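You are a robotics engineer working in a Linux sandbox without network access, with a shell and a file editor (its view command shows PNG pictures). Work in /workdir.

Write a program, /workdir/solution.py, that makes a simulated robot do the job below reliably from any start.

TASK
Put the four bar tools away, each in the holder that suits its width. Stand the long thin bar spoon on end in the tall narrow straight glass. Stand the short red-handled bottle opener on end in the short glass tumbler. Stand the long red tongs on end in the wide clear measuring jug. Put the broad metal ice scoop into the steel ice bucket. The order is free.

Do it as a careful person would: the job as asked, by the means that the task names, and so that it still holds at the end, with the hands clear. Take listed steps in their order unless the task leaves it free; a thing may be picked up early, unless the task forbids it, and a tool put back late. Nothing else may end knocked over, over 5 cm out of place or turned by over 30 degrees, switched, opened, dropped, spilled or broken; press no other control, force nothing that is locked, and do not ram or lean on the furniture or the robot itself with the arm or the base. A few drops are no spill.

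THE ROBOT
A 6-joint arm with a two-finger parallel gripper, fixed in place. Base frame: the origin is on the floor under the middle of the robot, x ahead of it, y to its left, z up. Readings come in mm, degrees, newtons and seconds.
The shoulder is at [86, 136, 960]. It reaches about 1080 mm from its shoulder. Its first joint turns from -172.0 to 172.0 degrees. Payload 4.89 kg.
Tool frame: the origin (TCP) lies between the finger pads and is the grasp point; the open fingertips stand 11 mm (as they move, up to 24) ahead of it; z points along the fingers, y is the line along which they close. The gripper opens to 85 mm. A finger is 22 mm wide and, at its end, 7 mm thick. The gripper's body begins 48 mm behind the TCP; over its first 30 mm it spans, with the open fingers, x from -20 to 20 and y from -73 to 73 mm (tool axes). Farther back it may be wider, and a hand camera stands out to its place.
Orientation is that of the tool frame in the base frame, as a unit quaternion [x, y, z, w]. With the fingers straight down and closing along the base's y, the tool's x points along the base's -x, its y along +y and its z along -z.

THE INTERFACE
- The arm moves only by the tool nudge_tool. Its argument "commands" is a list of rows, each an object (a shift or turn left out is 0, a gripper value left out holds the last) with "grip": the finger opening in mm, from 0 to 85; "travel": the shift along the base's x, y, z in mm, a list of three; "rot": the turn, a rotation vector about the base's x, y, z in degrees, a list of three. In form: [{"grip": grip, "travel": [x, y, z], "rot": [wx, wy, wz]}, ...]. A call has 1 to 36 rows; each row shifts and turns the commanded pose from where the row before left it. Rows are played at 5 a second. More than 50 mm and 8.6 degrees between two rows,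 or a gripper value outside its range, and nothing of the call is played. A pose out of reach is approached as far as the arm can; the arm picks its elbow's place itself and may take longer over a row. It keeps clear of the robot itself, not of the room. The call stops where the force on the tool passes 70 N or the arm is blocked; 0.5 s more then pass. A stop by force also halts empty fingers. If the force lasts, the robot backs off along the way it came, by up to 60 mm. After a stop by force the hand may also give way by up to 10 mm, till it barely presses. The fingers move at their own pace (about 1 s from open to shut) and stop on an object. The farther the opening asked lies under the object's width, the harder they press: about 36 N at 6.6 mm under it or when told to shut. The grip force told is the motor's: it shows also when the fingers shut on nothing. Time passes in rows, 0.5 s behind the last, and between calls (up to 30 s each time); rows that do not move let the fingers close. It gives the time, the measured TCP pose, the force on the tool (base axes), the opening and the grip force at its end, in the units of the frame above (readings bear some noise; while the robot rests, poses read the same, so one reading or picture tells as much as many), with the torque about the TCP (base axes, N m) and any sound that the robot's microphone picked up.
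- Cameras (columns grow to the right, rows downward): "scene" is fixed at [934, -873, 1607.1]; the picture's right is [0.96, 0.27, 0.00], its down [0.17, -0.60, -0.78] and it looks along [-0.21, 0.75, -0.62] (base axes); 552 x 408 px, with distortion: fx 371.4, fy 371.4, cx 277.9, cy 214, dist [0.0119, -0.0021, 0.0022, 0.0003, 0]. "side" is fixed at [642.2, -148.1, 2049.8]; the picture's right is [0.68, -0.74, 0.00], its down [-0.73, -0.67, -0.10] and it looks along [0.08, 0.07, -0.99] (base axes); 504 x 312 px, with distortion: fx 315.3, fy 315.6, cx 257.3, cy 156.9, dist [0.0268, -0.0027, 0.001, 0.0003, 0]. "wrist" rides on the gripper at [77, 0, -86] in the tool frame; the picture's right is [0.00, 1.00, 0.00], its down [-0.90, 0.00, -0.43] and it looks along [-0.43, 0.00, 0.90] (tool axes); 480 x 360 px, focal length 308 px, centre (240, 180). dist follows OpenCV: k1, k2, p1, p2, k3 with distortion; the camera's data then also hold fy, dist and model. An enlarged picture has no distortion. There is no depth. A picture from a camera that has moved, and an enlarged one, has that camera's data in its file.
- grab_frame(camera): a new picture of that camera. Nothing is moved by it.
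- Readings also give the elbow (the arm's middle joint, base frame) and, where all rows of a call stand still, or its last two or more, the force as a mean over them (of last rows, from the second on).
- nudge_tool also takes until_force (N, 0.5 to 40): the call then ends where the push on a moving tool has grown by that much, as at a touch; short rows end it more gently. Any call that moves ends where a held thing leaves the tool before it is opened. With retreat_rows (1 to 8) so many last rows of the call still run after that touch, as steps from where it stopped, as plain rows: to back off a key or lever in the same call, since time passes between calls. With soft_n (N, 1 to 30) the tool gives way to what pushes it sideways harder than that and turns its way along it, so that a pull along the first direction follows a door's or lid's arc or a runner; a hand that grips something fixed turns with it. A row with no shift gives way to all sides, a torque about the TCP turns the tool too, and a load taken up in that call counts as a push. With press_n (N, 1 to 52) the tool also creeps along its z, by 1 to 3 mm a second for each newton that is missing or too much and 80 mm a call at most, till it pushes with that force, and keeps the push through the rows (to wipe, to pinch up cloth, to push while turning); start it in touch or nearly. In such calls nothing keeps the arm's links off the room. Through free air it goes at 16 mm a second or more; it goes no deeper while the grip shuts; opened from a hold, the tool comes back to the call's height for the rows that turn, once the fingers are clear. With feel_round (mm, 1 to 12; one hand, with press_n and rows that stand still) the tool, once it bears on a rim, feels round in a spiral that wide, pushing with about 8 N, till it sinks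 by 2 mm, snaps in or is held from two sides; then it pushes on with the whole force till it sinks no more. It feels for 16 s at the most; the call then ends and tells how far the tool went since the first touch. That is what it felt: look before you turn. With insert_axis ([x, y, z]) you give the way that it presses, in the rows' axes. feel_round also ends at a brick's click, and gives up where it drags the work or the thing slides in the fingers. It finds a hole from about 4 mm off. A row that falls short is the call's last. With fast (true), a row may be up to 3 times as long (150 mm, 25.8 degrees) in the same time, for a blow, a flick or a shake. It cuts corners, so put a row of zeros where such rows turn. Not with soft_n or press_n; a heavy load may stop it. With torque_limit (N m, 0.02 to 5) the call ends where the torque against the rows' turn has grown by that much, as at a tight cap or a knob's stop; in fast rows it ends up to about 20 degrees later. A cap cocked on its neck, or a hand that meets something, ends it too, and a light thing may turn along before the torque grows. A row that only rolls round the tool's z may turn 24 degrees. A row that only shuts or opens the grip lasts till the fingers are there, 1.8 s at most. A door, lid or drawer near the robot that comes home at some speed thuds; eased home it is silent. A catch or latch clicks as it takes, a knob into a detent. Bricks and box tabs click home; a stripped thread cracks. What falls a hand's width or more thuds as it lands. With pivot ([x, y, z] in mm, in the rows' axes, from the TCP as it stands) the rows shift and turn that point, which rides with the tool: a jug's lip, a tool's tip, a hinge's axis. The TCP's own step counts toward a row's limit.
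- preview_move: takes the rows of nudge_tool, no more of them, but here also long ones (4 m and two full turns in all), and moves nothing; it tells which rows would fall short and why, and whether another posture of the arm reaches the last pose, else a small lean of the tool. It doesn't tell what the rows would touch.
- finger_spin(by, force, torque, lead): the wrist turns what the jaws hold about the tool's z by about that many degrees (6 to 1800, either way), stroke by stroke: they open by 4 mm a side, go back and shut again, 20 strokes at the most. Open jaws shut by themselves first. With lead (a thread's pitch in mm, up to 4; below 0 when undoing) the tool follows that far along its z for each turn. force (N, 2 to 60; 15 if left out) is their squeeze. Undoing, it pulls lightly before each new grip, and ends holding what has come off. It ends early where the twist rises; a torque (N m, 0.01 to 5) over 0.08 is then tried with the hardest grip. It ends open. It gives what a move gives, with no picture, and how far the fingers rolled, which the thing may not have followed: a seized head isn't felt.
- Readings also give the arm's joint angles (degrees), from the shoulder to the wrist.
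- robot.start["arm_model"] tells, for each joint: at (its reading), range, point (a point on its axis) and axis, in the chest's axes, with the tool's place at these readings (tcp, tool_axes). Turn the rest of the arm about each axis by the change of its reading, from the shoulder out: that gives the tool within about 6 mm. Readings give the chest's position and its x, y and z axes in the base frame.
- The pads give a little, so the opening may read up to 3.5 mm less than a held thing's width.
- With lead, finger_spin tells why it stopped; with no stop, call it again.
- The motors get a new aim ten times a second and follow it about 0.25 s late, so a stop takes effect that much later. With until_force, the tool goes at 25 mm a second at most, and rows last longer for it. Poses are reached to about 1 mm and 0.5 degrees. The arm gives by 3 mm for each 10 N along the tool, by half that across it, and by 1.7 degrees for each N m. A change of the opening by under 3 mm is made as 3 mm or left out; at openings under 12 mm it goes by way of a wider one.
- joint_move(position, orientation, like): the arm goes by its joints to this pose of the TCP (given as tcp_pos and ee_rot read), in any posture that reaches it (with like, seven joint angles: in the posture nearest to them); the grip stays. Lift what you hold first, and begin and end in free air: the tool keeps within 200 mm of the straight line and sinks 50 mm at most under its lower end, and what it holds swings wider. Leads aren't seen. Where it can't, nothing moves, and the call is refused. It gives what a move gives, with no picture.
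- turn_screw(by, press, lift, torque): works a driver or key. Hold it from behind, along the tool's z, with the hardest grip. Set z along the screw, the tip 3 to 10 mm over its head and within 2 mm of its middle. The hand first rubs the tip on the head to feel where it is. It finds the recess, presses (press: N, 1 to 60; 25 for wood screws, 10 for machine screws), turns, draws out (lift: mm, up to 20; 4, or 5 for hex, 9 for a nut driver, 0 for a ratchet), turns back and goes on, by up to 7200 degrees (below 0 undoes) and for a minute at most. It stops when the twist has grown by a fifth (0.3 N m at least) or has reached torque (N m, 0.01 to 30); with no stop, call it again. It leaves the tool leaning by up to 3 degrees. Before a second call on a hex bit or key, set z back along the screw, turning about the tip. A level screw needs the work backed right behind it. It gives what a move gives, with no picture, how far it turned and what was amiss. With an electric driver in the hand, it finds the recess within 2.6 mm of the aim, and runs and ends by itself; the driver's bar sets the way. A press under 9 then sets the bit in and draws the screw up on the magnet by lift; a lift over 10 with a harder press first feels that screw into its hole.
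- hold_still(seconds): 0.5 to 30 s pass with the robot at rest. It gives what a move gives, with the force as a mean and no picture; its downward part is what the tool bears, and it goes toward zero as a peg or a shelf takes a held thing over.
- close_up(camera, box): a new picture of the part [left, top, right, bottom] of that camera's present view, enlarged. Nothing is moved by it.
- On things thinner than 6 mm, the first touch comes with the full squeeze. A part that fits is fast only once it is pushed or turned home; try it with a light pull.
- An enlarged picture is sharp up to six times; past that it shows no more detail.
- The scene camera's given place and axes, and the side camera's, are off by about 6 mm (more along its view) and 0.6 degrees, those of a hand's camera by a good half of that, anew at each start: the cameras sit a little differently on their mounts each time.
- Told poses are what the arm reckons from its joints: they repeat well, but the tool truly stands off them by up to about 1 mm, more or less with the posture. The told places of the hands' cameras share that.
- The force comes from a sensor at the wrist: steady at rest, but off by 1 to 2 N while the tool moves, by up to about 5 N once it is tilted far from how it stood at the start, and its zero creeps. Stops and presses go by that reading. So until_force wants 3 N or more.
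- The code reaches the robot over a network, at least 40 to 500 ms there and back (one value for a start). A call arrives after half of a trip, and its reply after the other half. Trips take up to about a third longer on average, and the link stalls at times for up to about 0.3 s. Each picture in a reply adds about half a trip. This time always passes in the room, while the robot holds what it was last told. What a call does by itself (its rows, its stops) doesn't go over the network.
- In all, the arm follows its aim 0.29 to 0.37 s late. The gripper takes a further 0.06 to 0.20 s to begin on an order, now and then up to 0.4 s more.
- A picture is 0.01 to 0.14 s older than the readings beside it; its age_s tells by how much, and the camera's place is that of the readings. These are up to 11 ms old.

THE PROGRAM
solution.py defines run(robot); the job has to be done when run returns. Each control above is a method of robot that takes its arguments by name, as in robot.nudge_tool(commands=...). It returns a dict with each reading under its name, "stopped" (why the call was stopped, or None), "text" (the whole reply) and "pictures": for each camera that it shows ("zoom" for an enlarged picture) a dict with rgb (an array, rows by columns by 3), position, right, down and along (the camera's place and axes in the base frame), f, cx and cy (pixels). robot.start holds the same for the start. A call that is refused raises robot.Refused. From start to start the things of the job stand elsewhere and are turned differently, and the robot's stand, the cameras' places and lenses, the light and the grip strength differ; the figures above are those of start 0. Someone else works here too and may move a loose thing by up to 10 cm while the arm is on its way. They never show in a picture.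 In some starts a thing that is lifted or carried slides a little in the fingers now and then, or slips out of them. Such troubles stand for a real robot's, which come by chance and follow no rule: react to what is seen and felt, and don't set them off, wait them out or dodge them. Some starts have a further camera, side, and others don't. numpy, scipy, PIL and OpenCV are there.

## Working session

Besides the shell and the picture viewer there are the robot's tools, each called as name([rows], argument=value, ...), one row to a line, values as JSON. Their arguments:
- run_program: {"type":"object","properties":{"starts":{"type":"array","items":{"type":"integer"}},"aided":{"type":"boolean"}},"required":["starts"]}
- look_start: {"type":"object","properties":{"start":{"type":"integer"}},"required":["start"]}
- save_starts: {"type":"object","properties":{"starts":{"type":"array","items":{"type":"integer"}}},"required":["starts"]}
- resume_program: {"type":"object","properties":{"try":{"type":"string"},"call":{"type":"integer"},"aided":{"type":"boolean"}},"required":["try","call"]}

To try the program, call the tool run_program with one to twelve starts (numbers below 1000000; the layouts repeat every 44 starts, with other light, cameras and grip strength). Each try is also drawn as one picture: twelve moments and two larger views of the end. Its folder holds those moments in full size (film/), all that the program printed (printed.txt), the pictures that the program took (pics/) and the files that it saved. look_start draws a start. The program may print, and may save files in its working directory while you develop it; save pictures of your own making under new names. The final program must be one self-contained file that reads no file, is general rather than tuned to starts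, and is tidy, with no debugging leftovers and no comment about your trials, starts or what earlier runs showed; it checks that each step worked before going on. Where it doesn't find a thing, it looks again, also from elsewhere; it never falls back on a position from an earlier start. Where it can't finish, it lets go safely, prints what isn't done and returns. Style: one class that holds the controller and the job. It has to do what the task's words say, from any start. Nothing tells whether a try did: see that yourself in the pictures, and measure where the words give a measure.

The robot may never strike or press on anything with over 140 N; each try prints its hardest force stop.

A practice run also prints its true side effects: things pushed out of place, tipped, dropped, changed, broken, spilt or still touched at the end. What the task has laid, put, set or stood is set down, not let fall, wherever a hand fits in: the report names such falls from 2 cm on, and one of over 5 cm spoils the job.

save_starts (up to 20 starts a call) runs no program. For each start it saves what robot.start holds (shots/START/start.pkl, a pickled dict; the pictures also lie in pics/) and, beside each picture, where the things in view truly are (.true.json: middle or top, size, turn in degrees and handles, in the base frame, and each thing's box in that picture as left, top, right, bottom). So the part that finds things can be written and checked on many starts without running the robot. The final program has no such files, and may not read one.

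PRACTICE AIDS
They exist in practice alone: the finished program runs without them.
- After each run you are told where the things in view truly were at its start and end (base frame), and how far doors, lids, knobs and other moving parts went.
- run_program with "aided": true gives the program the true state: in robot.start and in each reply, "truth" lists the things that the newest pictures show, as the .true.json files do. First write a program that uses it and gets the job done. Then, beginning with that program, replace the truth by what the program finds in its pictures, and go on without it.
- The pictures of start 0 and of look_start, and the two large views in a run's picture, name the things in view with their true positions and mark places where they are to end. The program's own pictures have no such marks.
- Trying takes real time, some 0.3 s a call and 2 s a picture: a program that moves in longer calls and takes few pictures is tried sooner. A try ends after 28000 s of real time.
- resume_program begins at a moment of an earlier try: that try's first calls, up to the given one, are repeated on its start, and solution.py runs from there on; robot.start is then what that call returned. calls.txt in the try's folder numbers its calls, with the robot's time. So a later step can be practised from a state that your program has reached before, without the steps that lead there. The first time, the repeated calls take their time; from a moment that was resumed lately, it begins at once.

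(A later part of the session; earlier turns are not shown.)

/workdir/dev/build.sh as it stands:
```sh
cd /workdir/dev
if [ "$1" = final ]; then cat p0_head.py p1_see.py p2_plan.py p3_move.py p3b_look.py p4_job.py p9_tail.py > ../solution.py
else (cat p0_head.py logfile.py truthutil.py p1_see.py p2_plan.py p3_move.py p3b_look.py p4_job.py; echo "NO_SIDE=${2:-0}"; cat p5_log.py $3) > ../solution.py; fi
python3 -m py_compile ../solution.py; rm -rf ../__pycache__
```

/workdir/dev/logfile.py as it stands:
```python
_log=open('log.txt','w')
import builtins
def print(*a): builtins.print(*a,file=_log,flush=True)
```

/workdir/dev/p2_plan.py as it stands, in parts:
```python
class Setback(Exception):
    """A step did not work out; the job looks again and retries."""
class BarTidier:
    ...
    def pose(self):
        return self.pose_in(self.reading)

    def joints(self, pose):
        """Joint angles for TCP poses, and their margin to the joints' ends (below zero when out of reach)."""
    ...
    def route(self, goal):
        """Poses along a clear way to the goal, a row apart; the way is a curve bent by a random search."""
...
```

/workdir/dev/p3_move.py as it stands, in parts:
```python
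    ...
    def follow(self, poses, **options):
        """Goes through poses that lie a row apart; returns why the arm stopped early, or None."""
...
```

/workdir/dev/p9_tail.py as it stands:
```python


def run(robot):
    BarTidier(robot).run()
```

View /workdir/dev/m.png

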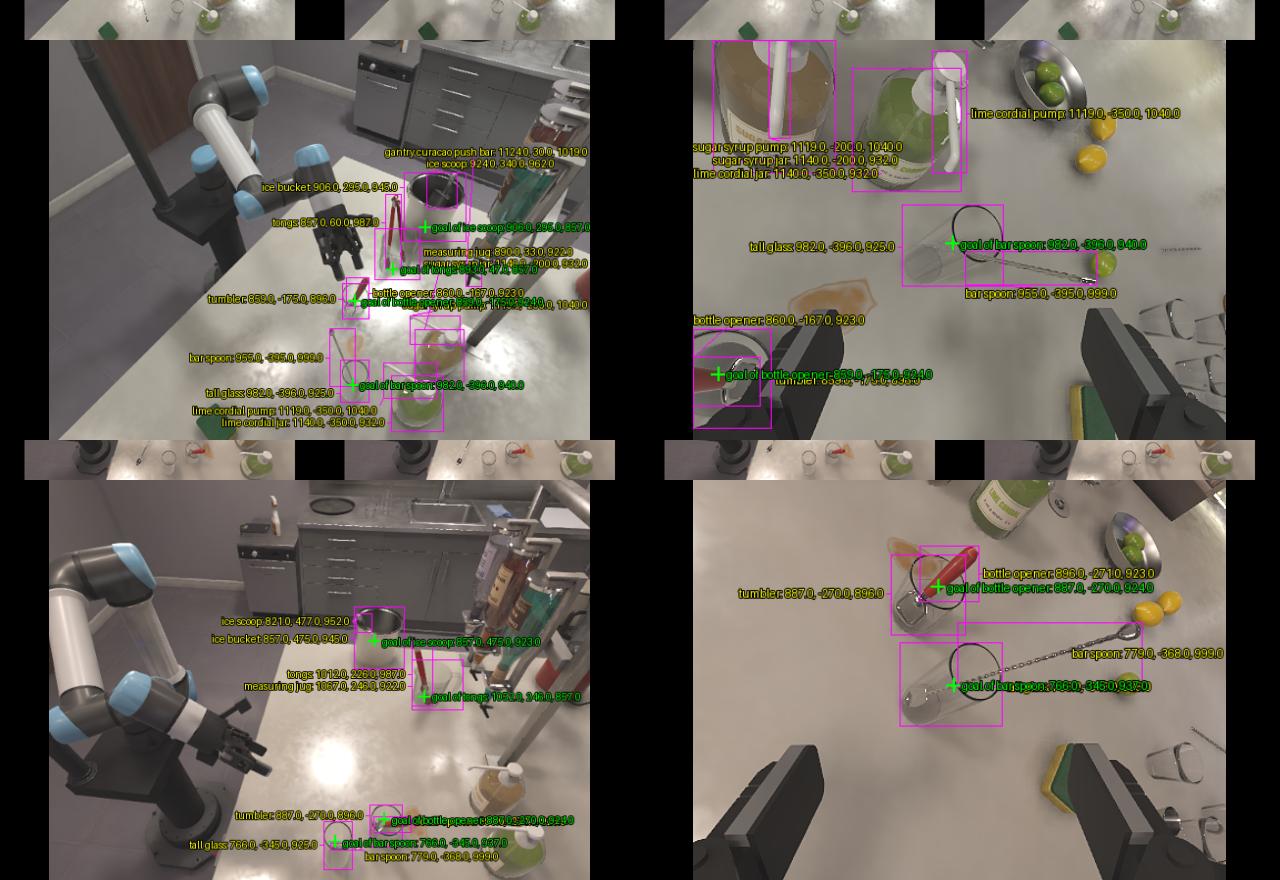

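```bash
cd /workdir/dev; cat > x_arr.py <<'E'

class Arr(Logged):
    def travel(self,goal):
        way=self.route(goal); stopped=self.follow(way); e=np.linalg.norm(self.pose[:3,3]-goal[:3,3])
        r=self.reading; np.set_printoptions(precision=0,suppress=True,linewidth=200)
        if e>2.5:
            print('OFF',round(e,1),'rot',np.degrees(Rotation.from_matrix(self.pose[:3,:3]@goal[:3,:3].T).magnitude()).round(1),r['joint angles'],np.degrees(self.joints(goal)[0]),r['text'])
            print(np.degrees(self.joints(way)[0]))
        if stopped or e>6: raise Setback(f"the arm did not arrive ({stopped})")
def run(robot):
    Arr(robot).run()
E
sh build.sh dev 0 x_arr.py
```

```text
(no output)
```

run_program(starts=[187,186], aided=true)

```text
start 187: the program ran to its end; ended at 402 s after 211 calls; force stops 0; side effects: none; picture: runs/032_start187/film.png
truly, at the start (base frame, mm): bar spoon middle [560.0, -328.0, 854.0], turned -9.0 degrees; tall glass middle [746.0, -235.0, 925.0], turned -140.0 degrees; bottle opener middle [725.0, -99.0, 862.0], turned 131.0 degrees; tumbler middle [929.0, -213.0, 896.0], turned 133.0 degrees; tongs middle [453.0, -111.0, 865.0], turned 84.0 degrees; measuring jug middle [938.0, 38.0, 922.0], turned -49.0 degrees; ice scoop middle [514.0, 170.0, 871.0], turned -29.0 degrees; ice bucket middle [829.0, 439.0, 945.0], turned -7.0 degrees
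truly, at the end (base frame, mm): bar spoon middle [758.0, -258.0, 999.0], turned 122.0 degrees; tall glass middle [746.0, -235.0, 925.0], turned -140.0 degrees; bottle opener middle [918.0, -208.0, 921.0], turned -13.0 degrees; tumbler middle [929.0, -213.0, 896.0], turned 134.0 degrees; tongs middle [886.0, 43.0, 986.0], turned -4.0 degrees; measuring jug middle [938.0, 38.0, 922.0], turned -49.0 degrees; ice scoop middle [800.0, 417.0, 951.0], turned -151.0 degrees; ice bucket middle [829.0, 439.0, 945.0], turned -7.0 degrees
truly, parts that move: ice bucket handle turns from 93 (shut) to -93 (open) degrees: 93 at the start, 93 to 93 on the way, 93 at the end; sugar syrup pump slides from 0 (shut) to 18 (open) mm: -0 at the start, -0 to -0 on the way, -0 at the end; lime cordial pump slides from 0 (shut) to 18 (open) mm: -0 at the start, -0 to -0 on the way, -0 at the end; gantry curacao push bar slides from 0 (shut) to 12 (open) mm: -0 at the start, -0 to -0 on the way, -0 at the end; bar power switch turns from 0 (shut) to 90 (open) degrees: 90 at the start, 90 to 90 on the way, 90 at the end; gantry gin push bar slides from 0 (shut) to 12 (open) mm: -0 at the start, -0 to -0 on the way, -0 at the end; gantry whisky push bar slides from 0 (shut) to 12 (open) mm: -0 at the start, -0 to -0 on the way, -0 at the end

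start 186: the program ran to its end; ended at 476 s after 245 calls; force stops 0; side effects: none; picture: runs/032_start186/film.png
truly, at the start (base frame, mm): bar spoon middle [643.0, -214.0, 854.0], turned -107.0 degrees; tall glass middle [766.0, -345.0, 925.0], turned 94.0 degrees; bottle opener middle [635.0, 88.0, 862.0], turned 70.0 degrees; tumbler middle [887.0, -270.0, 896.0], turned 86.0 degrees; tongs middle [788.0, 222.0, 865.0], turned -105.0 degrees; measuring jug middle [1059.0, 249.0, 922.0], turned 1.0 degrees; ice scoop middle [560.0, 406.0, 871.0], turned 16.0 degrees; ice bucket middle [857.0, 475.0, 945.0], turned -173.0 degrees
truly, at the end (base frame, mm): bar spoon middle [779.0, -368.0, 999.0], turned 119.0 degrees; tall glass middle [766.0, -345.0, 925.0], turned 94.0 degrees; bottle opener middle [895.0, -272.0, 923.0], turned 162.0 degrees; tumbler middle [887.0, -270.0, 896.0], turned 86.0 degrees; tongs middle [1002.0, 241.0, 986.0], turned -4.0 degrees; measuring jug middle [1059.0, 249.0, 922.0], turned 1.0 degrees; ice scoop middle [833.0, 449.0, 951.0], turned -129.0 degrees; ice bucket middle [857.0, 475.0, 945.0], turned -173.0 degrees
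truly, parts that move: ice bucket handle turns from 93 (shut) to -93 (open) degrees: 93 at the start, 93 to 93 on the way, 93 at the end; lime cordial pump slides from 0 (shut) to 18 (open) mm: -0 at the start, -0 to -0 on the way, -0 at the end; sugar syrup pump slides from 0 (shut) to 18 (open) mm: -0 at the start, -0 to -0 on the way, -0 at the end; gantry curacao push bar slides from 0 (shut) to 12 (open) mm: -0 at the start, -0 to -0 on the way, -0 at the end; gantry whisky push bar slides from 0 (shut) to 12 (open) mm: -0 at the start, -0 to -0 on the way, -0 at the end; gantry gin push bar slides from 0 (shut) to 12 (open) mm: -0 at the start, -0 to -0 on the way, -0 at the end; bar power switch turns from 0 (shut) to 90 (open) degrees: 90 at the start, 90 to 90 on the way, 90 at the end
```

```bash
cd /workdir/runs; grep -A26 OFF 032_start187/log.txt | cut -c1-1200 | head -70; grep -c OFF 032_start186/log.txt; grep -B5 -A2 -E 'MOVED meas|LEANT' 032_start186/log.txt | cut -c1-170
```

```text
0
```

```bash
cd /workdir; cp dev/final_v3.py solution.py; wc -l solution.py; ls; ls dev; cat dev/build.sh
```

```text
1364 solution.py
dev
pics
runs
shots
solution.py
start0
view
build.sh
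build_aided.sh
cal.pkl
calib.py
common.py
ed.py
ev.py
final_v1.py
final_v2.py
final_v3.py
h_data.py
h_low.py
h_other.py
h_show.py
h_test.py
held.pkl
heldall.pkl
lab.py
logfile.py
m.png
m210.png
mont.py
p0_head.py
p1_see.py
p2_plan.py
p3_move.py
p3b_look.py
p4_job.py
p5_aided.py
p5_log.py
p9_tail.py
room.pkl
room.py
s_bad.py
s_bad2.py
s_data.py
s_dbg.py
s_gap.py
s_grid.py
s_knob.py
s_look.py
s_out.py
s_real.py
s_real2.py
s_rule.py
s_rule2.py
s_touch.py
s_two.py
s_var.py
s_var2.py
s_x.py
self0.pkl
self1.pkl
short.sh
sum.sh
t.py
t_bind.py
t_ev.py
t_find.py
t_find2.py
t_held.py
t_hold.py
t_lean.py
t_margin.py
t_pics.py
t_plan.py
t_room.py
t_scoop.py
t_survey.py
truthutil.py
two.sh
x_arr.py
x_force.py
x_out.py
x_swing.py
cd /workdir/dev
if [ "$1" = final ]; then cat p0_head.py p1_see.py p2_plan.py p3_move.py p3b_look.py p4_job.py p9_tail.py > ../solution.py
else (cat p0_head.py logfile.py truthutil.py p1_see.py p2_plan.py p3_move.py p3b_look.py p4_job.py; echo "NO_SIDE=${2:-0}"; cat p5_log.py $3) > ../solution.py; fi
python3 -m py_compile ../solution.py; rm -rf ../__pycache__
```

```bash
cd /workdir; sed -n 1,520p solution.py
```

```text
"""Puts four bar tools away, each on end in its own holder.

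Lengths are in mm and angles in radians unless a name says otherwise. Poses are 4 x 4 matrices in the base frame.
A tool's own frame has its origin at the tip that goes down, x along the tool and z up as it lies.
"""
import copy
from contextlib import suppress
from dataclasses import dataclass

import cv2
import numpy as np
from scipy.spatial.transform import Rotation

COUNTER = 850.0     # height of the counter's top
APPROACH = 100.0    # how far from a grasp the hand stops for a look
LIFT = 45.0         # how far a tool is lifted before it is carried
HOVER = 30.0        # how far over the rim a tool's tip stops for a look
RETREAT = 105.0     # how far the hand draws back from a tool that it has stood
SAG = 0.17          # the slope by which a carried tool may come to hang down between the fingers
AREA = (290.0, -900.0), (1130.0, 580.0)     # corners of the part of the counter that is searched
UP = np.array([0.0, 0.0, 1.0])
FINGERS_DOWN = np.diag([-1.0, 1.0, -1.0])
# Rows of places from which the hand camera surveys the counter: reach, height, outward tilt and bearings in degrees.
SURVEY = ((470, 1340, -14, (35, 5, -25, -55)), (560, 1350, 6, (-60, -36, -12, 12, 36)),
          (700, 1350, 26, (26, 8, -10, -28, -46, -62)))


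@dataclass(frozen=True)
class Holder:
    name: str
    radius: float       # of the rim's middle
    height: float
    floor: float        # height of the inner floor
    wall: float         # half the thickness of the rim
    taper: float        # by how much the foot is narrower than the rim
    girth: float        # outer radius just under the rim
    lean: float         # degrees from upright at which its tool is let go
    overhang: float     # how far that tool may come to lean out over the rim
    sure: float         # the match from which it counts as seen


@dataclass(frozen=True)
class Grip:
    """A family of ways to take a tool."""
    places: tuple       # distances from the tip, the best first
    slants: tuple       # slants of the hand towards the tip in degrees, the best first
    opening: float      # finger opening that passes the tool there
    held: tuple         # least and greatest finger opening while it is held there
    lean: float = 0     # how many degrees the hand may lean to either side
    cost: float = 0     # above zero for grips that are meant for cramped places only


@dataclass(frozen=True)
class Tool:
    name: str
    holder: Holder
    length: float
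    axis: float         # height of its axis as it lies
    body: tuple         # (distance from the tip, radius) pairs that enclose it
    rise: float         # slope at which the hand draws back from it
    steady: float       # how surely it keeps its place between the fingers, from 0 to 1
    sure: float         # the match from which it counts as seen lying
    sure_stood: float   # the match from which it counts as seen in its holder
    grips: tuple


GLASS = Holder("tall glass", radius=31, height=150, floor=12, wall=2, taper=1, girth=32,
               lean=6, overhang=55, sure=0.22)
TUMBLER = Holder("tumbler", radius=39, height=92, floor=12, wall=2, taper=3, girth=40,
                 lean=11, overhang=15, sure=0.22)
JUG = Holder("measuring jug", radius=59.5, height=145, floor=7, wall=2, taper=8, girth=60,
             lean=12, overhang=15, sure=0.22)
BUCKET = Holder("ice bucket", radius=90.5, height=190, floor=7, wall=5, taper=13, girth=103,
                lean=14, overhang=0, sure=0.16)
HOLDERS = (GLASS, TUMBLER, JUG, BUCKET)
JUG_HANDLE_AND_SPOUT = np.array([(72, 0, 129, 13), (92, 0, 120, 14), (96, 0, 95, 13), (95, 0, 70, 13),
                                 (94, 0, 45, 13), (-60, 0, 136, 14)], float)

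OPENER = Tool("bottle opener", TUMBLER, length=140, axis=11, body=((14, 19), (30, 19), (50, 9), (110, 12), (132, 10)),
              rise=0.9, steady=0.5, sure=0.40, sure_stood=0.33,
              grips=(Grip((114, 90), (30, 20, 40, 10, 0, -20), 44, (15, 27)),
                     Grip((114, 90, 126, 68), (20, 40, 0, -20, -35), 36, (13, 27), lean=21, cost=90),
                     Grip((20,), (0, -20, 20), 56, (30, 46), cost=120)))
SCOOP = Tool("ice scoop", BUCKET, length=219, axis=27, body=((22, 30), (40, 38), (108, 38), (145, 10), (210, 12)),
             rise=1.2, steady=0.3, sure=0.30, sure_stood=0.30,
             grips=(Grip((195, 183), (35, 42, 28, 20, 0, -20), 48, (15, 27)),
                    Grip((195, 180, 206, 163), (35, 20, 0, -20, -35), 38, (12, 27), lean=36, cost=90),
                    Grip((95, 75, 55), (0, -20, 20), 85, (62, 80), cost=120)))
TONGS = Tool("tongs", JUG, length=288, axis=15, body=((10, 15), (60, 14), (240, 12), (276, 15)),
             rise=0.3, steady=0.5, sure=0.36, sure_stood=0.26,
             grips=(Grip((168, 190, 215, 140), (20, 10, 30, 0, 40, -20), 70, (7, 27)),
                    Grip((215, 235), (20, 40, 0, -20, -35), 46, (7, 27), lean=18, cost=90)))
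SPOON = Tool("bar spoon", GLASS, length=290, axis=3, body=((10, 11), (30, 12), (45, 4), (270, 4), (283, 8)),
             rise=0.3, steady=0.9, sure=0.30, sure_stood=0.24,
             grips=(Grip((225, 240, 205, 170, 130, 90), (0,), 30, (1.5, 8)),
                    Grip((225, 258, 170, 110, 60), (0, 12, -12, 24, -24, 33, -33), 20, (1.5, 8), lean=7, cost=90)))
TOOLS = (OPENER, SCOOP, TONGS, SPOON)


def rigid(rotation, position):
    """Poses from rotation matrices and positions, which broadcast against each other."""
    rotation, position = np.asarray(rotation, float), np.asarray(position, float)
    pose = np.zeros(np.broadcast_shapes(rotation.shape[:-2], position.shape[:-1]) + (4, 4))
    pose[..., :3, :3], pose[..., :3, 3], pose[..., 3, 3] = rotation, position, 1.0
    return pose


def turn(axis, angle):
    """Rotation matrices about the x, y or z axis (0, 1 or 2)."""
    angle = np.asarray(angle, float)
    i, j = (axis + 1) % 3, (axis + 2) % 3
    matrix = np.zeros(angle.shape + (3, 3))
    matrix[..., axis, axis] = 1.0
    matrix[..., i, i] = matrix[..., j, j] = np.cos(angle)
    matrix[..., j, i], matrix[..., i, j] = np.sin(angle), -np.sin(angle)
    return matrix


def shifted(pose, shift):
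    return rigid(pose[..., :3, :3], pose[..., :3, 3] + shift)


def carried(pose, points):
    """Points given in the frames of the poses, in the base frame: (..., points, 3)."""
    return points @ np.swapaxes(pose[..., :3, :3], -1, -2) + pose[..., None, :3, 3]


def combinations(*values):
    return [a.ravel() for a in np.meshgrid(*values, indexing="ij")]


def wrapped(angle):
    return (angle + np.pi) % (2 * np.pi) - np.pi


def fingertip_reach(opening):
    """How far the fingertips stand ahead of the TCP."""
    return np.sqrt(57.0 ** 2 - (opening / 2 - 6.5) ** 2) - 33.3


def fingertip_depth(rotation, opening):
    """How far the lowest corner of the fingertips lies under the TCP."""
    x, y, z = np.moveaxis(rotation[..., 2, :3], -1, 0)
    return 11 * np.abs(x) + (opening / 2 + 7) * np.abs(y) - fingertip_reach(opening) * z


def hand_spheres(opening):
    """Spheres (x, y, z, radius) in the TCP's frame that enclose the hand; the first four are the fingers."""
    half, tip = opening / 2, fingertip_reach(opening)
    pairs = [(0, half + 4, tip - 9, 12), (0, half + 7, tip - 30, 14), (0, half * 0.7 + 24, tip - 52, 18),
             (0, half * 0.35 + 40, tip / 2 - 63, 17), (0, 54, -74, 19), (0, 18, -70, 26)]
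    singles = [(0, 0, -122, 42), (0, 0, -160, 42), (0, 0, -200, 48), (0, 0, -255, 58),
               (81, 0, -101, 21), (54, 0, -114, 13), (-41, 0, -103, 24)]
    return np.array([(x, side * y, z, r) for x, y, z, r in pairs for side in (1, -1)] + singles, float)


def tool_spheres(tool, spread=False):
    """Spheres along a tool, in its own frame; spread is for tongs that have sprung open."""
    along, radius = np.array(tool.body, float).T
    u = np.linspace(along[0], along[-1], int(tool.length / 20))
    r = np.interp(u, along, radius)
    if spread and tool is TONGS:
        y = np.interp(u, (0, 264), (34, 4))
        return np.r_[np.c_[u, y, 0 * u, r], np.c_[u, -y, 0 * u, r]]
    return np.c_[u, 0 * u, 0 * u, r]


def rim_spheres(holder):
    angle = np.linspace(0, 2 * np.pi, 60)
    return np.stack(np.broadcast_arrays(holder.radius * np.cos(angle), holder.radius * np.sin(angle),
                                        holder.height - holder.wall, 3 * holder.wall), 1)


def placed_spheres(pose, spheres):
    centres = carried(pose, spheres[:, :3])
    return np.concatenate([centres, np.broadcast_to(spheres[:, 3:], centres.shape[:-1] + (1,))], -1)


def own_middle(thing):
    return np.array([thing.length / 2, 0, 0] if thing in TOOLS else [0, 0, thing.height / 2])


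def posed(thing, place):
    """Poses from places; a place is the x, y and z of a thing's middle, its heading, its pitch and its roll."""
    rotation = turn(2, place[..., 3]) @ turn(1, place[..., 4]) @ turn(0, place[..., 5])
    return rigid(rotation, place[..., :3] - rotation @ own_middle(thing))


def place_of(thing, pose):
    return np.r_[middle(thing, pose), Rotation.from_matrix(pose[:3, :3]).as_euler("ZYX")]


def resting(thing, x, y, heading):
    """Places of a tool that lies, or a holder that stands, on the counter."""
    height = COUNTER + (thing.axis if thing in TOOLS else thing.height / 2)
    return np.stack(np.broadcast_arrays(x, y, height, heading, 0.0, 0.0), -1)


def levelled(tool, pose):
    """A lying tool's pose without its roll."""
    return posed(tool, place_of(tool, pose) * (1, 1, 1, 1, 1, 0))


def middle(thing, pose):
    return pose[..., :3, :3] @ own_middle(thing) + pose[..., :3, 3]


def apart(thing, pose, other):
    """How far the ends of a tool, or the axis of a holder, lie apart in two poses."""
    ends = np.array([[0.0, 0, 0], [thing.length if thing in TOOLS else 0, 0, 0]])
    return np.linalg.norm(carried(pose, ends) - carried(other, ends), axis=-1).max(-1)


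def gripped(in_hand):
    """A tool's pose in the TCP's frame once the closing fingers have centred it."""
    swing, _, roll = Rotation.from_matrix(in_hand[:3, :3]).as_euler("YZX")
    return rigid(turn(1, swing) @ turn(0, roll), in_hand[:3, 3] * (1, 0, 1))


def sphere_gap(some, others):
    """Least distance between two sets of spheres."""
    a, b = some[..., :3], others[..., :3]
    square = (a * a).sum(-1)[..., None] + (b * b).sum(-1)[..., None, :] - 2 * a @ np.swapaxes(b, -1, -2)
    return (np.sqrt(np.maximum(square, 0)) - some[..., 3:] - others[..., None, :, 3]).min((-1, -2))


# An outline is a table with a row for each sample: its place (3), the way it runs (3), how far to the side it is
# seen, and its weights (3) for an edge, for red colour and for a thin part. A weight below zero: none belongs there.
EDGE, RED, THIN = np.eye(3)


def line(points, step, weights=EDGE, radii=None):
    """Samples along a line or, with radii, along both sides of a round body."""
    points = np.array(points, float)
    marks = np.r_[0, np.cumsum(np.linalg.norm(np.diff(points, axis=0), axis=1))]
    cuts = np.linspace(0, marks[-1], max(round(marks[-1] / step), 1) + 1)
    ends = np.stack([np.interp(cuts, marks, column) for column in points.T], 1)
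    way = np.diff(ends, axis=0)
    way /= np.linalg.norm(way, axis=1, keepdims=True)
    radius = np.interp((cuts[1:] + cuts[:-1]) / 2, marks, np.broadcast_to(radii or 0.0, marks.shape))
    return np.concatenate([np.c_[(ends[1:] + ends[:-1]) / 2, way, side * radius, np.tile(weights, (len(way), 1))]
                           for side in ((1, -1) if radii else (1,))])


def stretch(start, end, step, weights):
    """Samples along a tool's axis."""
    return line([(start, 0, 0), (end, 0, 0)], step, weights)


def rod(profile, step, weights=EDGE, axis=0):
    """Both sides of a round body along the x or z axis, from (distance, radius) pairs."""
    return line([at * np.eye(3)[axis] for at, _ in profile], step, weights, [radius for _, radius in profile])


def ring(radius, height, step, weights=EDGE, x=0.0, tube=None):
    angle = np.linspace(0, 2 * np.pi, 73)
    return line(np.c_[x + radius * np.cos(angle), radius * np.sin(angle), 0 * angle + height], step, weights, tube)


def mirrored(samples, axis=1):
    sign = np.ones(10)
    sign[[axis, axis + 3]] = -1
    return np.r_[samples, samples * sign]


def tongs_outline(spread):
    """The tongs with their tips that far to each side."""
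    def arm(*points):
        return [(u, np.interp(u, (0, 250), (spread, 8)), z) for u, z in points]
    plate = np.r_[line(arm((0, 0), (3, 9), (18, 14.5), (36, 12), (52, 5)), 9), line(arm((54, 6), (99, 9)), 15),
                  line(arm((99, 10.5), (244, 10.5)), 18)]
    colours = np.r_[line(arm((6, 0), (46, 0)), 10, 2 * RED), line(arm((64, 0), (90, 0)), 13, -2 * RED),
                    line(arm((104, 0), (240, 0)), 17, 2 * RED)]
    return np.r_[mirrored(np.r_[mirrored(plate, 2), colours]), ring(7, 0, 9, x=280), stretch(260, 284, 8, 2 * RED)]


BOWL_LIP = ((0, 0, -21), (1.5, 11, -20), (7, 21, -17), (14, 29, -11), (26, 35, -4), (40, 37, 1), (56, 37.5, 4),
            (129, 36, 5))
BOWL_BACK = (129, 0, 5), (129, 36, 5), (129, 35, -2), (129, 27, -16), (129, 13, -25), (129, 0, -27)
SCOOP_HANDLE = (140, 7), (147, 7), (200, 11), (212, 9.5)
OUTLINES = {
    SPOON: np.r_[mirrored(line([(0, 0, 2), (2, 5.5, 2), (8, 10.5, 2), (19, 12, 2), (30, 10, 2), (39, 3, 2)], 5)),
                 mirrored(line([(6, 4, 2), (14, 7, 2), (26, 7, 2), (35, 4, 2)], 5, 2 * THIN)),
                 stretch(40, 288, 7, 1.5 * THIN - 2 * RED), rod([(278, 4), (288, 4)], 5, THIN),
                 rod([(276, 6), (282, 7.5), (288, 6)], 4), line([(290, -4, 0), (290, 4, 0)], 4),
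                 rod([(50, 12), (245, 12)], 18, -1.5 * THIN), rod([(254, 7.5), (269, 7.5)], 5, -3 * THIN),
                 stretch(-24, -6, 6, -2 * THIN), stretch(296, 314, 6, -2 * THIN)],
    OPENER: np.r_[mirrored(line([(2.7, 0, 0), (2.7, 10, 0), (5, 15.5, 0), (10, 17.5, 0), (29, 17.5, 0), (36, 13, 0),
                                 (41, 5, 0)], 6, 0.5 * EDGE + THIN - RED)),
                  rod([(50, 7.5), (109, 11.5), (131, 10.3), (137, 7)], 8), line([(140, -4, 0), (140, 4, 0)], 4),
                  stretch(54, 136, 8, 2 * RED), stretch(12, 28, 8, -3 * THIN), stretch(146, 158, 6, -2 * RED),
                  rod([(60, 20), (135, 22)], 18, -RED)],
    SCOOP: np.r_[mirrored(np.r_[line(BOWL_LIP[:5], 5), line(BOWL_LIP[4:], 10), line(BOWL_BACK[:2], 4),
                                line(BOWL_BACK[2:], 7, EDGE / 2)]),
                 rod([(134, 7), (147, 7), (200, 11), (212, 9.5)], 10), line([(219, -4, 0), (219, 4, 0)], 3),
                 line([(35, 0, 9), (129, 0, 9)], 12, EDGE / 2, 36.0), stretch(10, 215, 25, -3 * RED),
                 line([(134, 0, 3), (215, 0, 3)], 6, THIN + EDGE), rod([(145, 21), (215, 24)], 10, -0.5 * THIN)],
    TONGS: tongs_outline(35),
    GLASS: np.r_[ring(31, 150, 7), ring(30, 6, 14, 0.7 * EDGE), rod([(8, 30), (145, 31.5)], 17, axis=2)],
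    TUMBLER: np.r_[ring(39, 92, 8), ring(36, 6, 16, 0.7 * EDGE), rod([(8, 36.5), (88, 40)], 13, axis=2)],
    JUG: np.r_[ring(60, 144.5, 13), ring(49.5, 2, 14), rod([(5, 52), (140, 60.5)], 11, axis=2)],
    BUCKET: np.r_[ring(91, 184.5, 18, tube=3.8), ring(80, 2, 25, 0.5 * EDGE), rod([(5, 80), (165, 87)], 16, axis=2)],
}
SHUT_TONGS = tongs_outline(2)
UPRIGHT_SPOON = np.r_[stretch(0, 290, 5, THIN + EDGE - RED), rod([(50, 10), (265, 10)], 10, -0.5 * (THIN + EDGE)),
                      stretch(-20, -4, 4, -THIN - EDGE), stretch(294, 310, 4, -THIN - EDGE)]
HELD_SCOOP = np.r_[mirrored(np.r_[line(BOWL_BACK, 4), line(BOWL_LIP, 8)]), rod(SCOOP_HANDLE, 10),
                   line([(20, 0, 9), (129, 0, 9)], 7, radii=36.0)]
SCOOP_BACK = np.r_[mirrored(line(BOWL_BACK, 4)), rod(SCOOP_HANDLE, 14),
                   mirrored(line([(129, 13, -1), (129, 28, -1), (129, 21, -13), (129, 0, -20)], 5, THIN - RED))]
JUG_HANDLE = line([(62, 0, 133), (92, 0, 124), (97, 0, 110), (94, 0, 36)], 8, radii=9.0)


class View:
    """A picture with its camera: where things fall in it, and how well it shows an outline."""

    def __init__(self, picture, correction=np.eye(4)):
        self.rgb = np.asarray(picture["rgb"], np.uint8)
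        self.told = rigid(np.transpose([picture["right"], picture["down"], picture["along"]]), picture["position"])
        self.pose = self.told @ correction
        self.focal = picture["f"], picture.get("fy", picture["f"])
        self.centre = picture["cx"], picture["cy"]
        self.distortion = picture.get("dist")
        self.depth = np.full(self.rgb.shape[:2], 1e4, np.float32)
        self.maps = {}

    def pixels(self, x, y, z):
        """Column and row of points in the camera's frame, counted from the middle of the first pixel."""
        z = np.maximum(z, 1)
        x, y = np.clip(x / z, -2, 2), np.clip(y / z, -2, 2)
        if self.distortion is not None:
            k1, k2, p1, p2, _ = self.distortion
            square = x * x + y * y
            gain = 1 + square * (k1 + k2 * square) + 2 * (p1 * y + p2 * x)
            x, y = x * gain + p2 * square, y * gain + p1 * square
        return self.centre[0] - 0.5 + self.focal[0] * x, self.centre[1] - 0.5 + self.focal[1] * y

    def project(self, points):
        """Column, row and depth of points in the base frame."""
        x, y, z = carried(np.linalg.inv(self.pose), points).T
        return *self.pixels(x, y, z), z

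    def without(self, spheres, ahead=0.0):
        """The same view, but for what lies in or behind these spheres, or up to that far ahead of them."""
        cover = np.full_like(self.depth, 1e4)
        for u, v, z, radius in sorted(zip(*self.project(spheres[:, :3]), spheres[:, 3]), key=lambda disc: -disc[2]):
            if z > radius + 15:
                size = round(self.focal[0] * radius / z)
                cv2.circle(cover, (round(u), round(v)), size, float(z - radius - ahead), -1)
        view = copy.copy(self)
        view.depth = np.minimum(self.depth, cover)
        return view

    def box(self, spheres):
        """Left, top, right and bottom of the part of the picture that shows these spheres."""
        u, v, z = self.project(spheres[:, :3])
        margin, size = self.focal[0] * spheres[:, 3] / np.maximum(z, 100), np.array(self.depth.shape[::-1])
        first = np.clip([(u - margin).min(), (v - margin).min()], 0, size - 40)
        return [int(edge) for edge in np.r_[first, np.clip([(u + margin).max(), (v + margin).max()], first + 40, size)]]

    def features(self, blur, scale):
        """Maps of how sharp edges run (as the doubled angle), of red colour and of thin parts, packed into bytes."""
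        blur, window = (2 ** (round(2 * np.log2(size)) / 2) for size in (np.clip(blur * scale, 0.7, 11), 25 * scale))
        if (blur, window) not in self.maps:
            def smooth(image, share):
                return cv2.GaussianBlur(image, (0, 0), share * blur)
            light = np.log(self.rgb + np.float32(25))
            gx, gy = (cv2.Scharr(smooth(light, 0.55), cv2.CV_32F, *order, scale=1 / 32) for order in ((1, 0), (0, 1)))
            xx, yy, xy = (smooth(product.mean(-1), 0.8) for product in (gx * gx, gy * gy, gx * gy))
            energy = xx + yy
            energy = 2 * np.percentile(energy, 30) + (0.004 / blur) ** 2 + 0.5 * energy + 1.5 * smooth(energy, 3)
            rgb = cv2.GaussianBlur(self.rgb.astype(np.float32), (0, 0), 0.6)
            red = np.clip((rgb[..., 0] - rgb[..., 1:].max(-1)) / (rgb[..., 0] + 15) * 5 - 1.1, 0, 1)
            ground = cv2.medianBlur(self.rgb[..., 1], 2 * int(min(window, 100)) + 1)
            thin = smooth(np.abs(light[..., 1] - np.log(ground + np.float32(25))), 0.8)
            maps = np.dstack([(yy - xx) / energy, -2 * xy / energy, np.minimum(1.3 * smooth(red, 0.7), 1),
                              thin / (0.07 + 0.6 * thin + 0.7 * smooth(thin, 3))])
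            self.maps[blur, window] = np.uint8(np.clip(128.5 + 100 * maps, 0, 255))
        return self.maps[blur, window]

    def shows(self, outline, poses, blur):
        """For each pose and sample: how well it is borne out, and whether it is in sight. The blur is in mm."""
        local = (np.linalg.inv(self.pose) @ poses).astype(np.float32)
        samples = outline.T.astype(np.float32)
        x, y, z = np.swapaxes(local[:, :3, :3] @ samples[:3] + local[:, :3, 3:], 0, 1)
        a, b, c = np.swapaxes(local[:, :3, :3] @ samples[3:6], 0, 1)
        nx, ny, nz = b * z - c * y, c * x - a * z, a * y - b * x
        crosswise = np.sqrt(np.maximum(nx * nx + ny * ny + nz * nz - samples[6] ** 2, 1))
        aside = samples[6] / crosswise
        x, y, z = x + aside * nx, y + aside * ny, z + aside * nz
        u, v = self.pixels(x, y, z)
        seen = (z > 20) & (z < cv2.remap(self.depth, u, v, cv2.INTER_NEAREST)) & (crosswise > 0.25 * z)
        if not seen.any():
            return 0 * u, seen
        found = cv2.remap(self.features(blur, self.focal[0] / z[seen].mean()), u, v, cv2.INTER_LINEAR)
        found = (found - np.float32(128)) / 100
        du, dv = a * z - c * x, b * z - c * y
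        edge = (found[..., 0] * (du * du - dv * dv) + found[..., 1] * 2 * du * dv) / (du * du + dv * dv + 1)
        return (samples[7] * edge + samples[8] * found[..., 2] + samples[9] * found[..., 3]) * seen, seen


def tally(outline, views, poses, blur):
    """For each pose and sample, summed over the views: how well it is borne out, and how often it is in sight."""
    total, count = np.zeros((2, len(poses), len(outline)), np.float32)
    centres = carried(poses, outline[:, :3].mean(0, keepdims=True))[:, 0]
    size = np.linalg.norm(outline[:, :3].std(0)) * 1.5 + 10
    for view in views:
        u, v, z = view.project(centres)
        rows, columns = view.depth.shape
        beside = np.maximum(np.abs(u - columns / 2) - columns / 2, np.abs(v - rows / 2) - rows / 2)
        near = np.flatnonzero((z > 0) & (beside * z < size * view.focal[0]))
        for some in np.array_split(near, 1 + len(near) * len(outline) // 100000) if len(near) else ():
            value, seen = view.shows(outline, poses[some], blur)
            total[some] += value
            count[some] += seen
    return total, count


def match(outline, views, poses, blur):
    """How well the views together show an outline at each of the poses: about 0 for nothing, 0.4 for a clear sight."""
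    weights = np.maximum(outline[:, 7:], 0).sum(1)
    total, count = tally(outline, views, poses, blur)
    return total.sum(1) / ((count + 0.4) @ weights)


def climb(rate, starts, steps, rounds=10, brood=24):
    """Improves rows of numbers by random steps that shrink; returns the rows, best first, and their rates."""
    random = np.random.default_rng(0)
    best = np.array(starts, float)
    for share in np.geomspace(1, 0.12, rounds):
        moves = random.normal(size=(len(best), brood, len(steps))) * steps * share
        moves[:, 0] = 0
        tries = best[:, None] + moves
        rates = rate(tries.reshape(-1, len(steps))).reshape(len(best), brood)
        best, rates = tries[np.arange(len(best)), rates.argmax(1)], rates.max(1)
    order = np.argsort(-rates)
    return best[order], rates[order]


def peaks(rates, count):
    """Rows and columns of the highest separate peaks of a map."""
    rows, columns = np.nonzero(rates == cv2.dilate(rates, np.ones((7, 7))))
    best = np.argsort(-rates[rows, columns])[:count]
    return rows[best], columns[best]


def likely_stands(holder, views, low, high):
    """Places (see posed) between two corners of the counter where a holder may well stand."""
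    x, y = np.meshgrid(np.arange(low[0], high[0], 7), np.arange(low[1], high[1], 7))
    places = resting(holder, x, y, 0)
    rates = match(OUTLINES[holder][::2], views, posed(holder, places).reshape(-1, 4, 4), 4.5)
    return places[peaks(rates.reshape(x.shape), 6)]


def likely_lies(tool, views, low, high, lift=0.0):
    """Places between two corners of the counter where a tool may well lie; its outline is slid over a plan view."""
    cell = 3.0
    half = int(tool.length / 2 / cell) + 10
    x, y = np.meshgrid(*(np.arange(a - half * cell, b + half * cell, cell) for a, b in zip(low, high)))
    probes = np.array([(0, 0, 0, np.cos(angle), np.sin(angle), 0, 0, *weights) for angle, weights in zip(
        np.radians((0, 90, 45, 135, 0, 0)), (EDGE, EDGE, EDGE, EDGE, RED, THIN))])
    points = np.c_[x.ravel(), y.ravel(), np.full(x.size, COUNTER + tool.axis + lift)]
    total, count = tally(probes, views, rigid(np.eye(3), points), 4.0)
    seen = (total / (count + 0.4)).reshape(x.shape + (6,))
    plan = np.dstack([(seen[..., 0:4:2] - seen[..., 1:4:2]) / 2, seen[..., 4:]])
    outline = OUTLINES[tool]
    spots = outline[:, :3] + outline[:, 6:7] * np.cross(outline[:, 3:6], -UP) - own_middle(tool)
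    rates, headings = np.float32(-np.inf), np.float32(0)
    for heading in np.linspace(0, 2 * np.pi, int(tool.length / 3), endpoint=False, dtype=np.float32):
        columns, rows, _ = np.rint(spots @ turn(2, heading).T / cell + half).astype(int).T
        doubled = 2 * (np.arctan2(outline[:, 4], outline[:, 3]) + heading)
        weights = np.c_[outline[:, 7] * np.cos(doubled), outline[:, 7] * np.sin(doubled), outline[:, 8:]]
        stencil = np.zeros((2 * half + 1, 2 * half + 1, 4), np.float32)
        np.add.at(stencil, (rows, columns), weights)
        rate = cv2.matchTemplate(plan, stencil, cv2.TM_CCORR)
        rates, headings = np.maximum(rate, rates), np.where(rate > rates, heading, headings)
    best = peaks(rates, 6)
    x, y = x[half:, half:][best], y[half:, half:][best]
    return np.concatenate([resting(tool, x, y, headings[best] + flip) for flip in (0, np.pi)]) + [0, 0, lift, 0, 0, 0]


def fit(outline, views, poses_of, starts, steps, keep=10, doubt=None):
    """Fits an outline whose poses follow from rows of numbers; returns the best pose and how well that is shown.

    The steps are those for each number that move the outline by about a millimetre; doubt weighs against unlikely rows.
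    """
    def rate(numbers, blur):
        return match(outline, views, poses_of(numbers), blur) - (doubt(numbers) if doubt else 0)

    left, best = starts[np.argsort(-rate(starts, 4.0))], []
    while len(left) and len(best) < keep:
        best.append(left[0])
        left = left[(np.abs(left - left[0]) > 12 * np.array(steps)).any(1)]
    for blur in (4.0, 1.6):
        rounds = 3 * np.count_nonzero(steps)
        best, rates = climb(lambda tries: rate(tries, blur), best, np.multiply(steps, blur), rounds)
        best = best[:4]
    return poses_of(best[0]), rates[0]


def settle(thing, views, places, doubt=None):
    """Fits a thing that rests on the counter, from some likely places."""
    steps = (1, 1, 0, 0, 0, 0) if thing in HOLDERS else (1, 1, 0, 1.5 / thing.length, 0, 0.03 * (thing is SCOOP))
    return fit(OUTLINES[thing], views, lambda tries: posed(thing, tries), np.atleast_2d(places), steps, doubt=doubt)


def find(thing, views, low, high):
    """Fits a thing that rests between two corners of the counter."""
    return settle(thing, views, (likely_stands if thing in HOLDERS else likely_lies)(thing, views, low, high))


def find_again(thing, views, pose, error):
    """Fits a thing where it was last seen, to within about that many mm, or some way off if that is clearly better."""
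    place = place_of(thing, pose)
    x, y = combinations(*[(-1.3 * error, 0, 1.3 * error)] * 2)
    near = settle(thing, views, place + np.c_[x, y, np.zeros((len(x), 4))],
                  lambda tries: 0.02 * (apart(thing, posed(thing, tries), pose) / error) ** 2)
    others = (likely_stands if thing in HOLDERS else likely_lies)(thing, views, place[:2] - 125, place[:2] + 125)
    if thing in HOLDERS:
        others[:, 3] = place[3]
```

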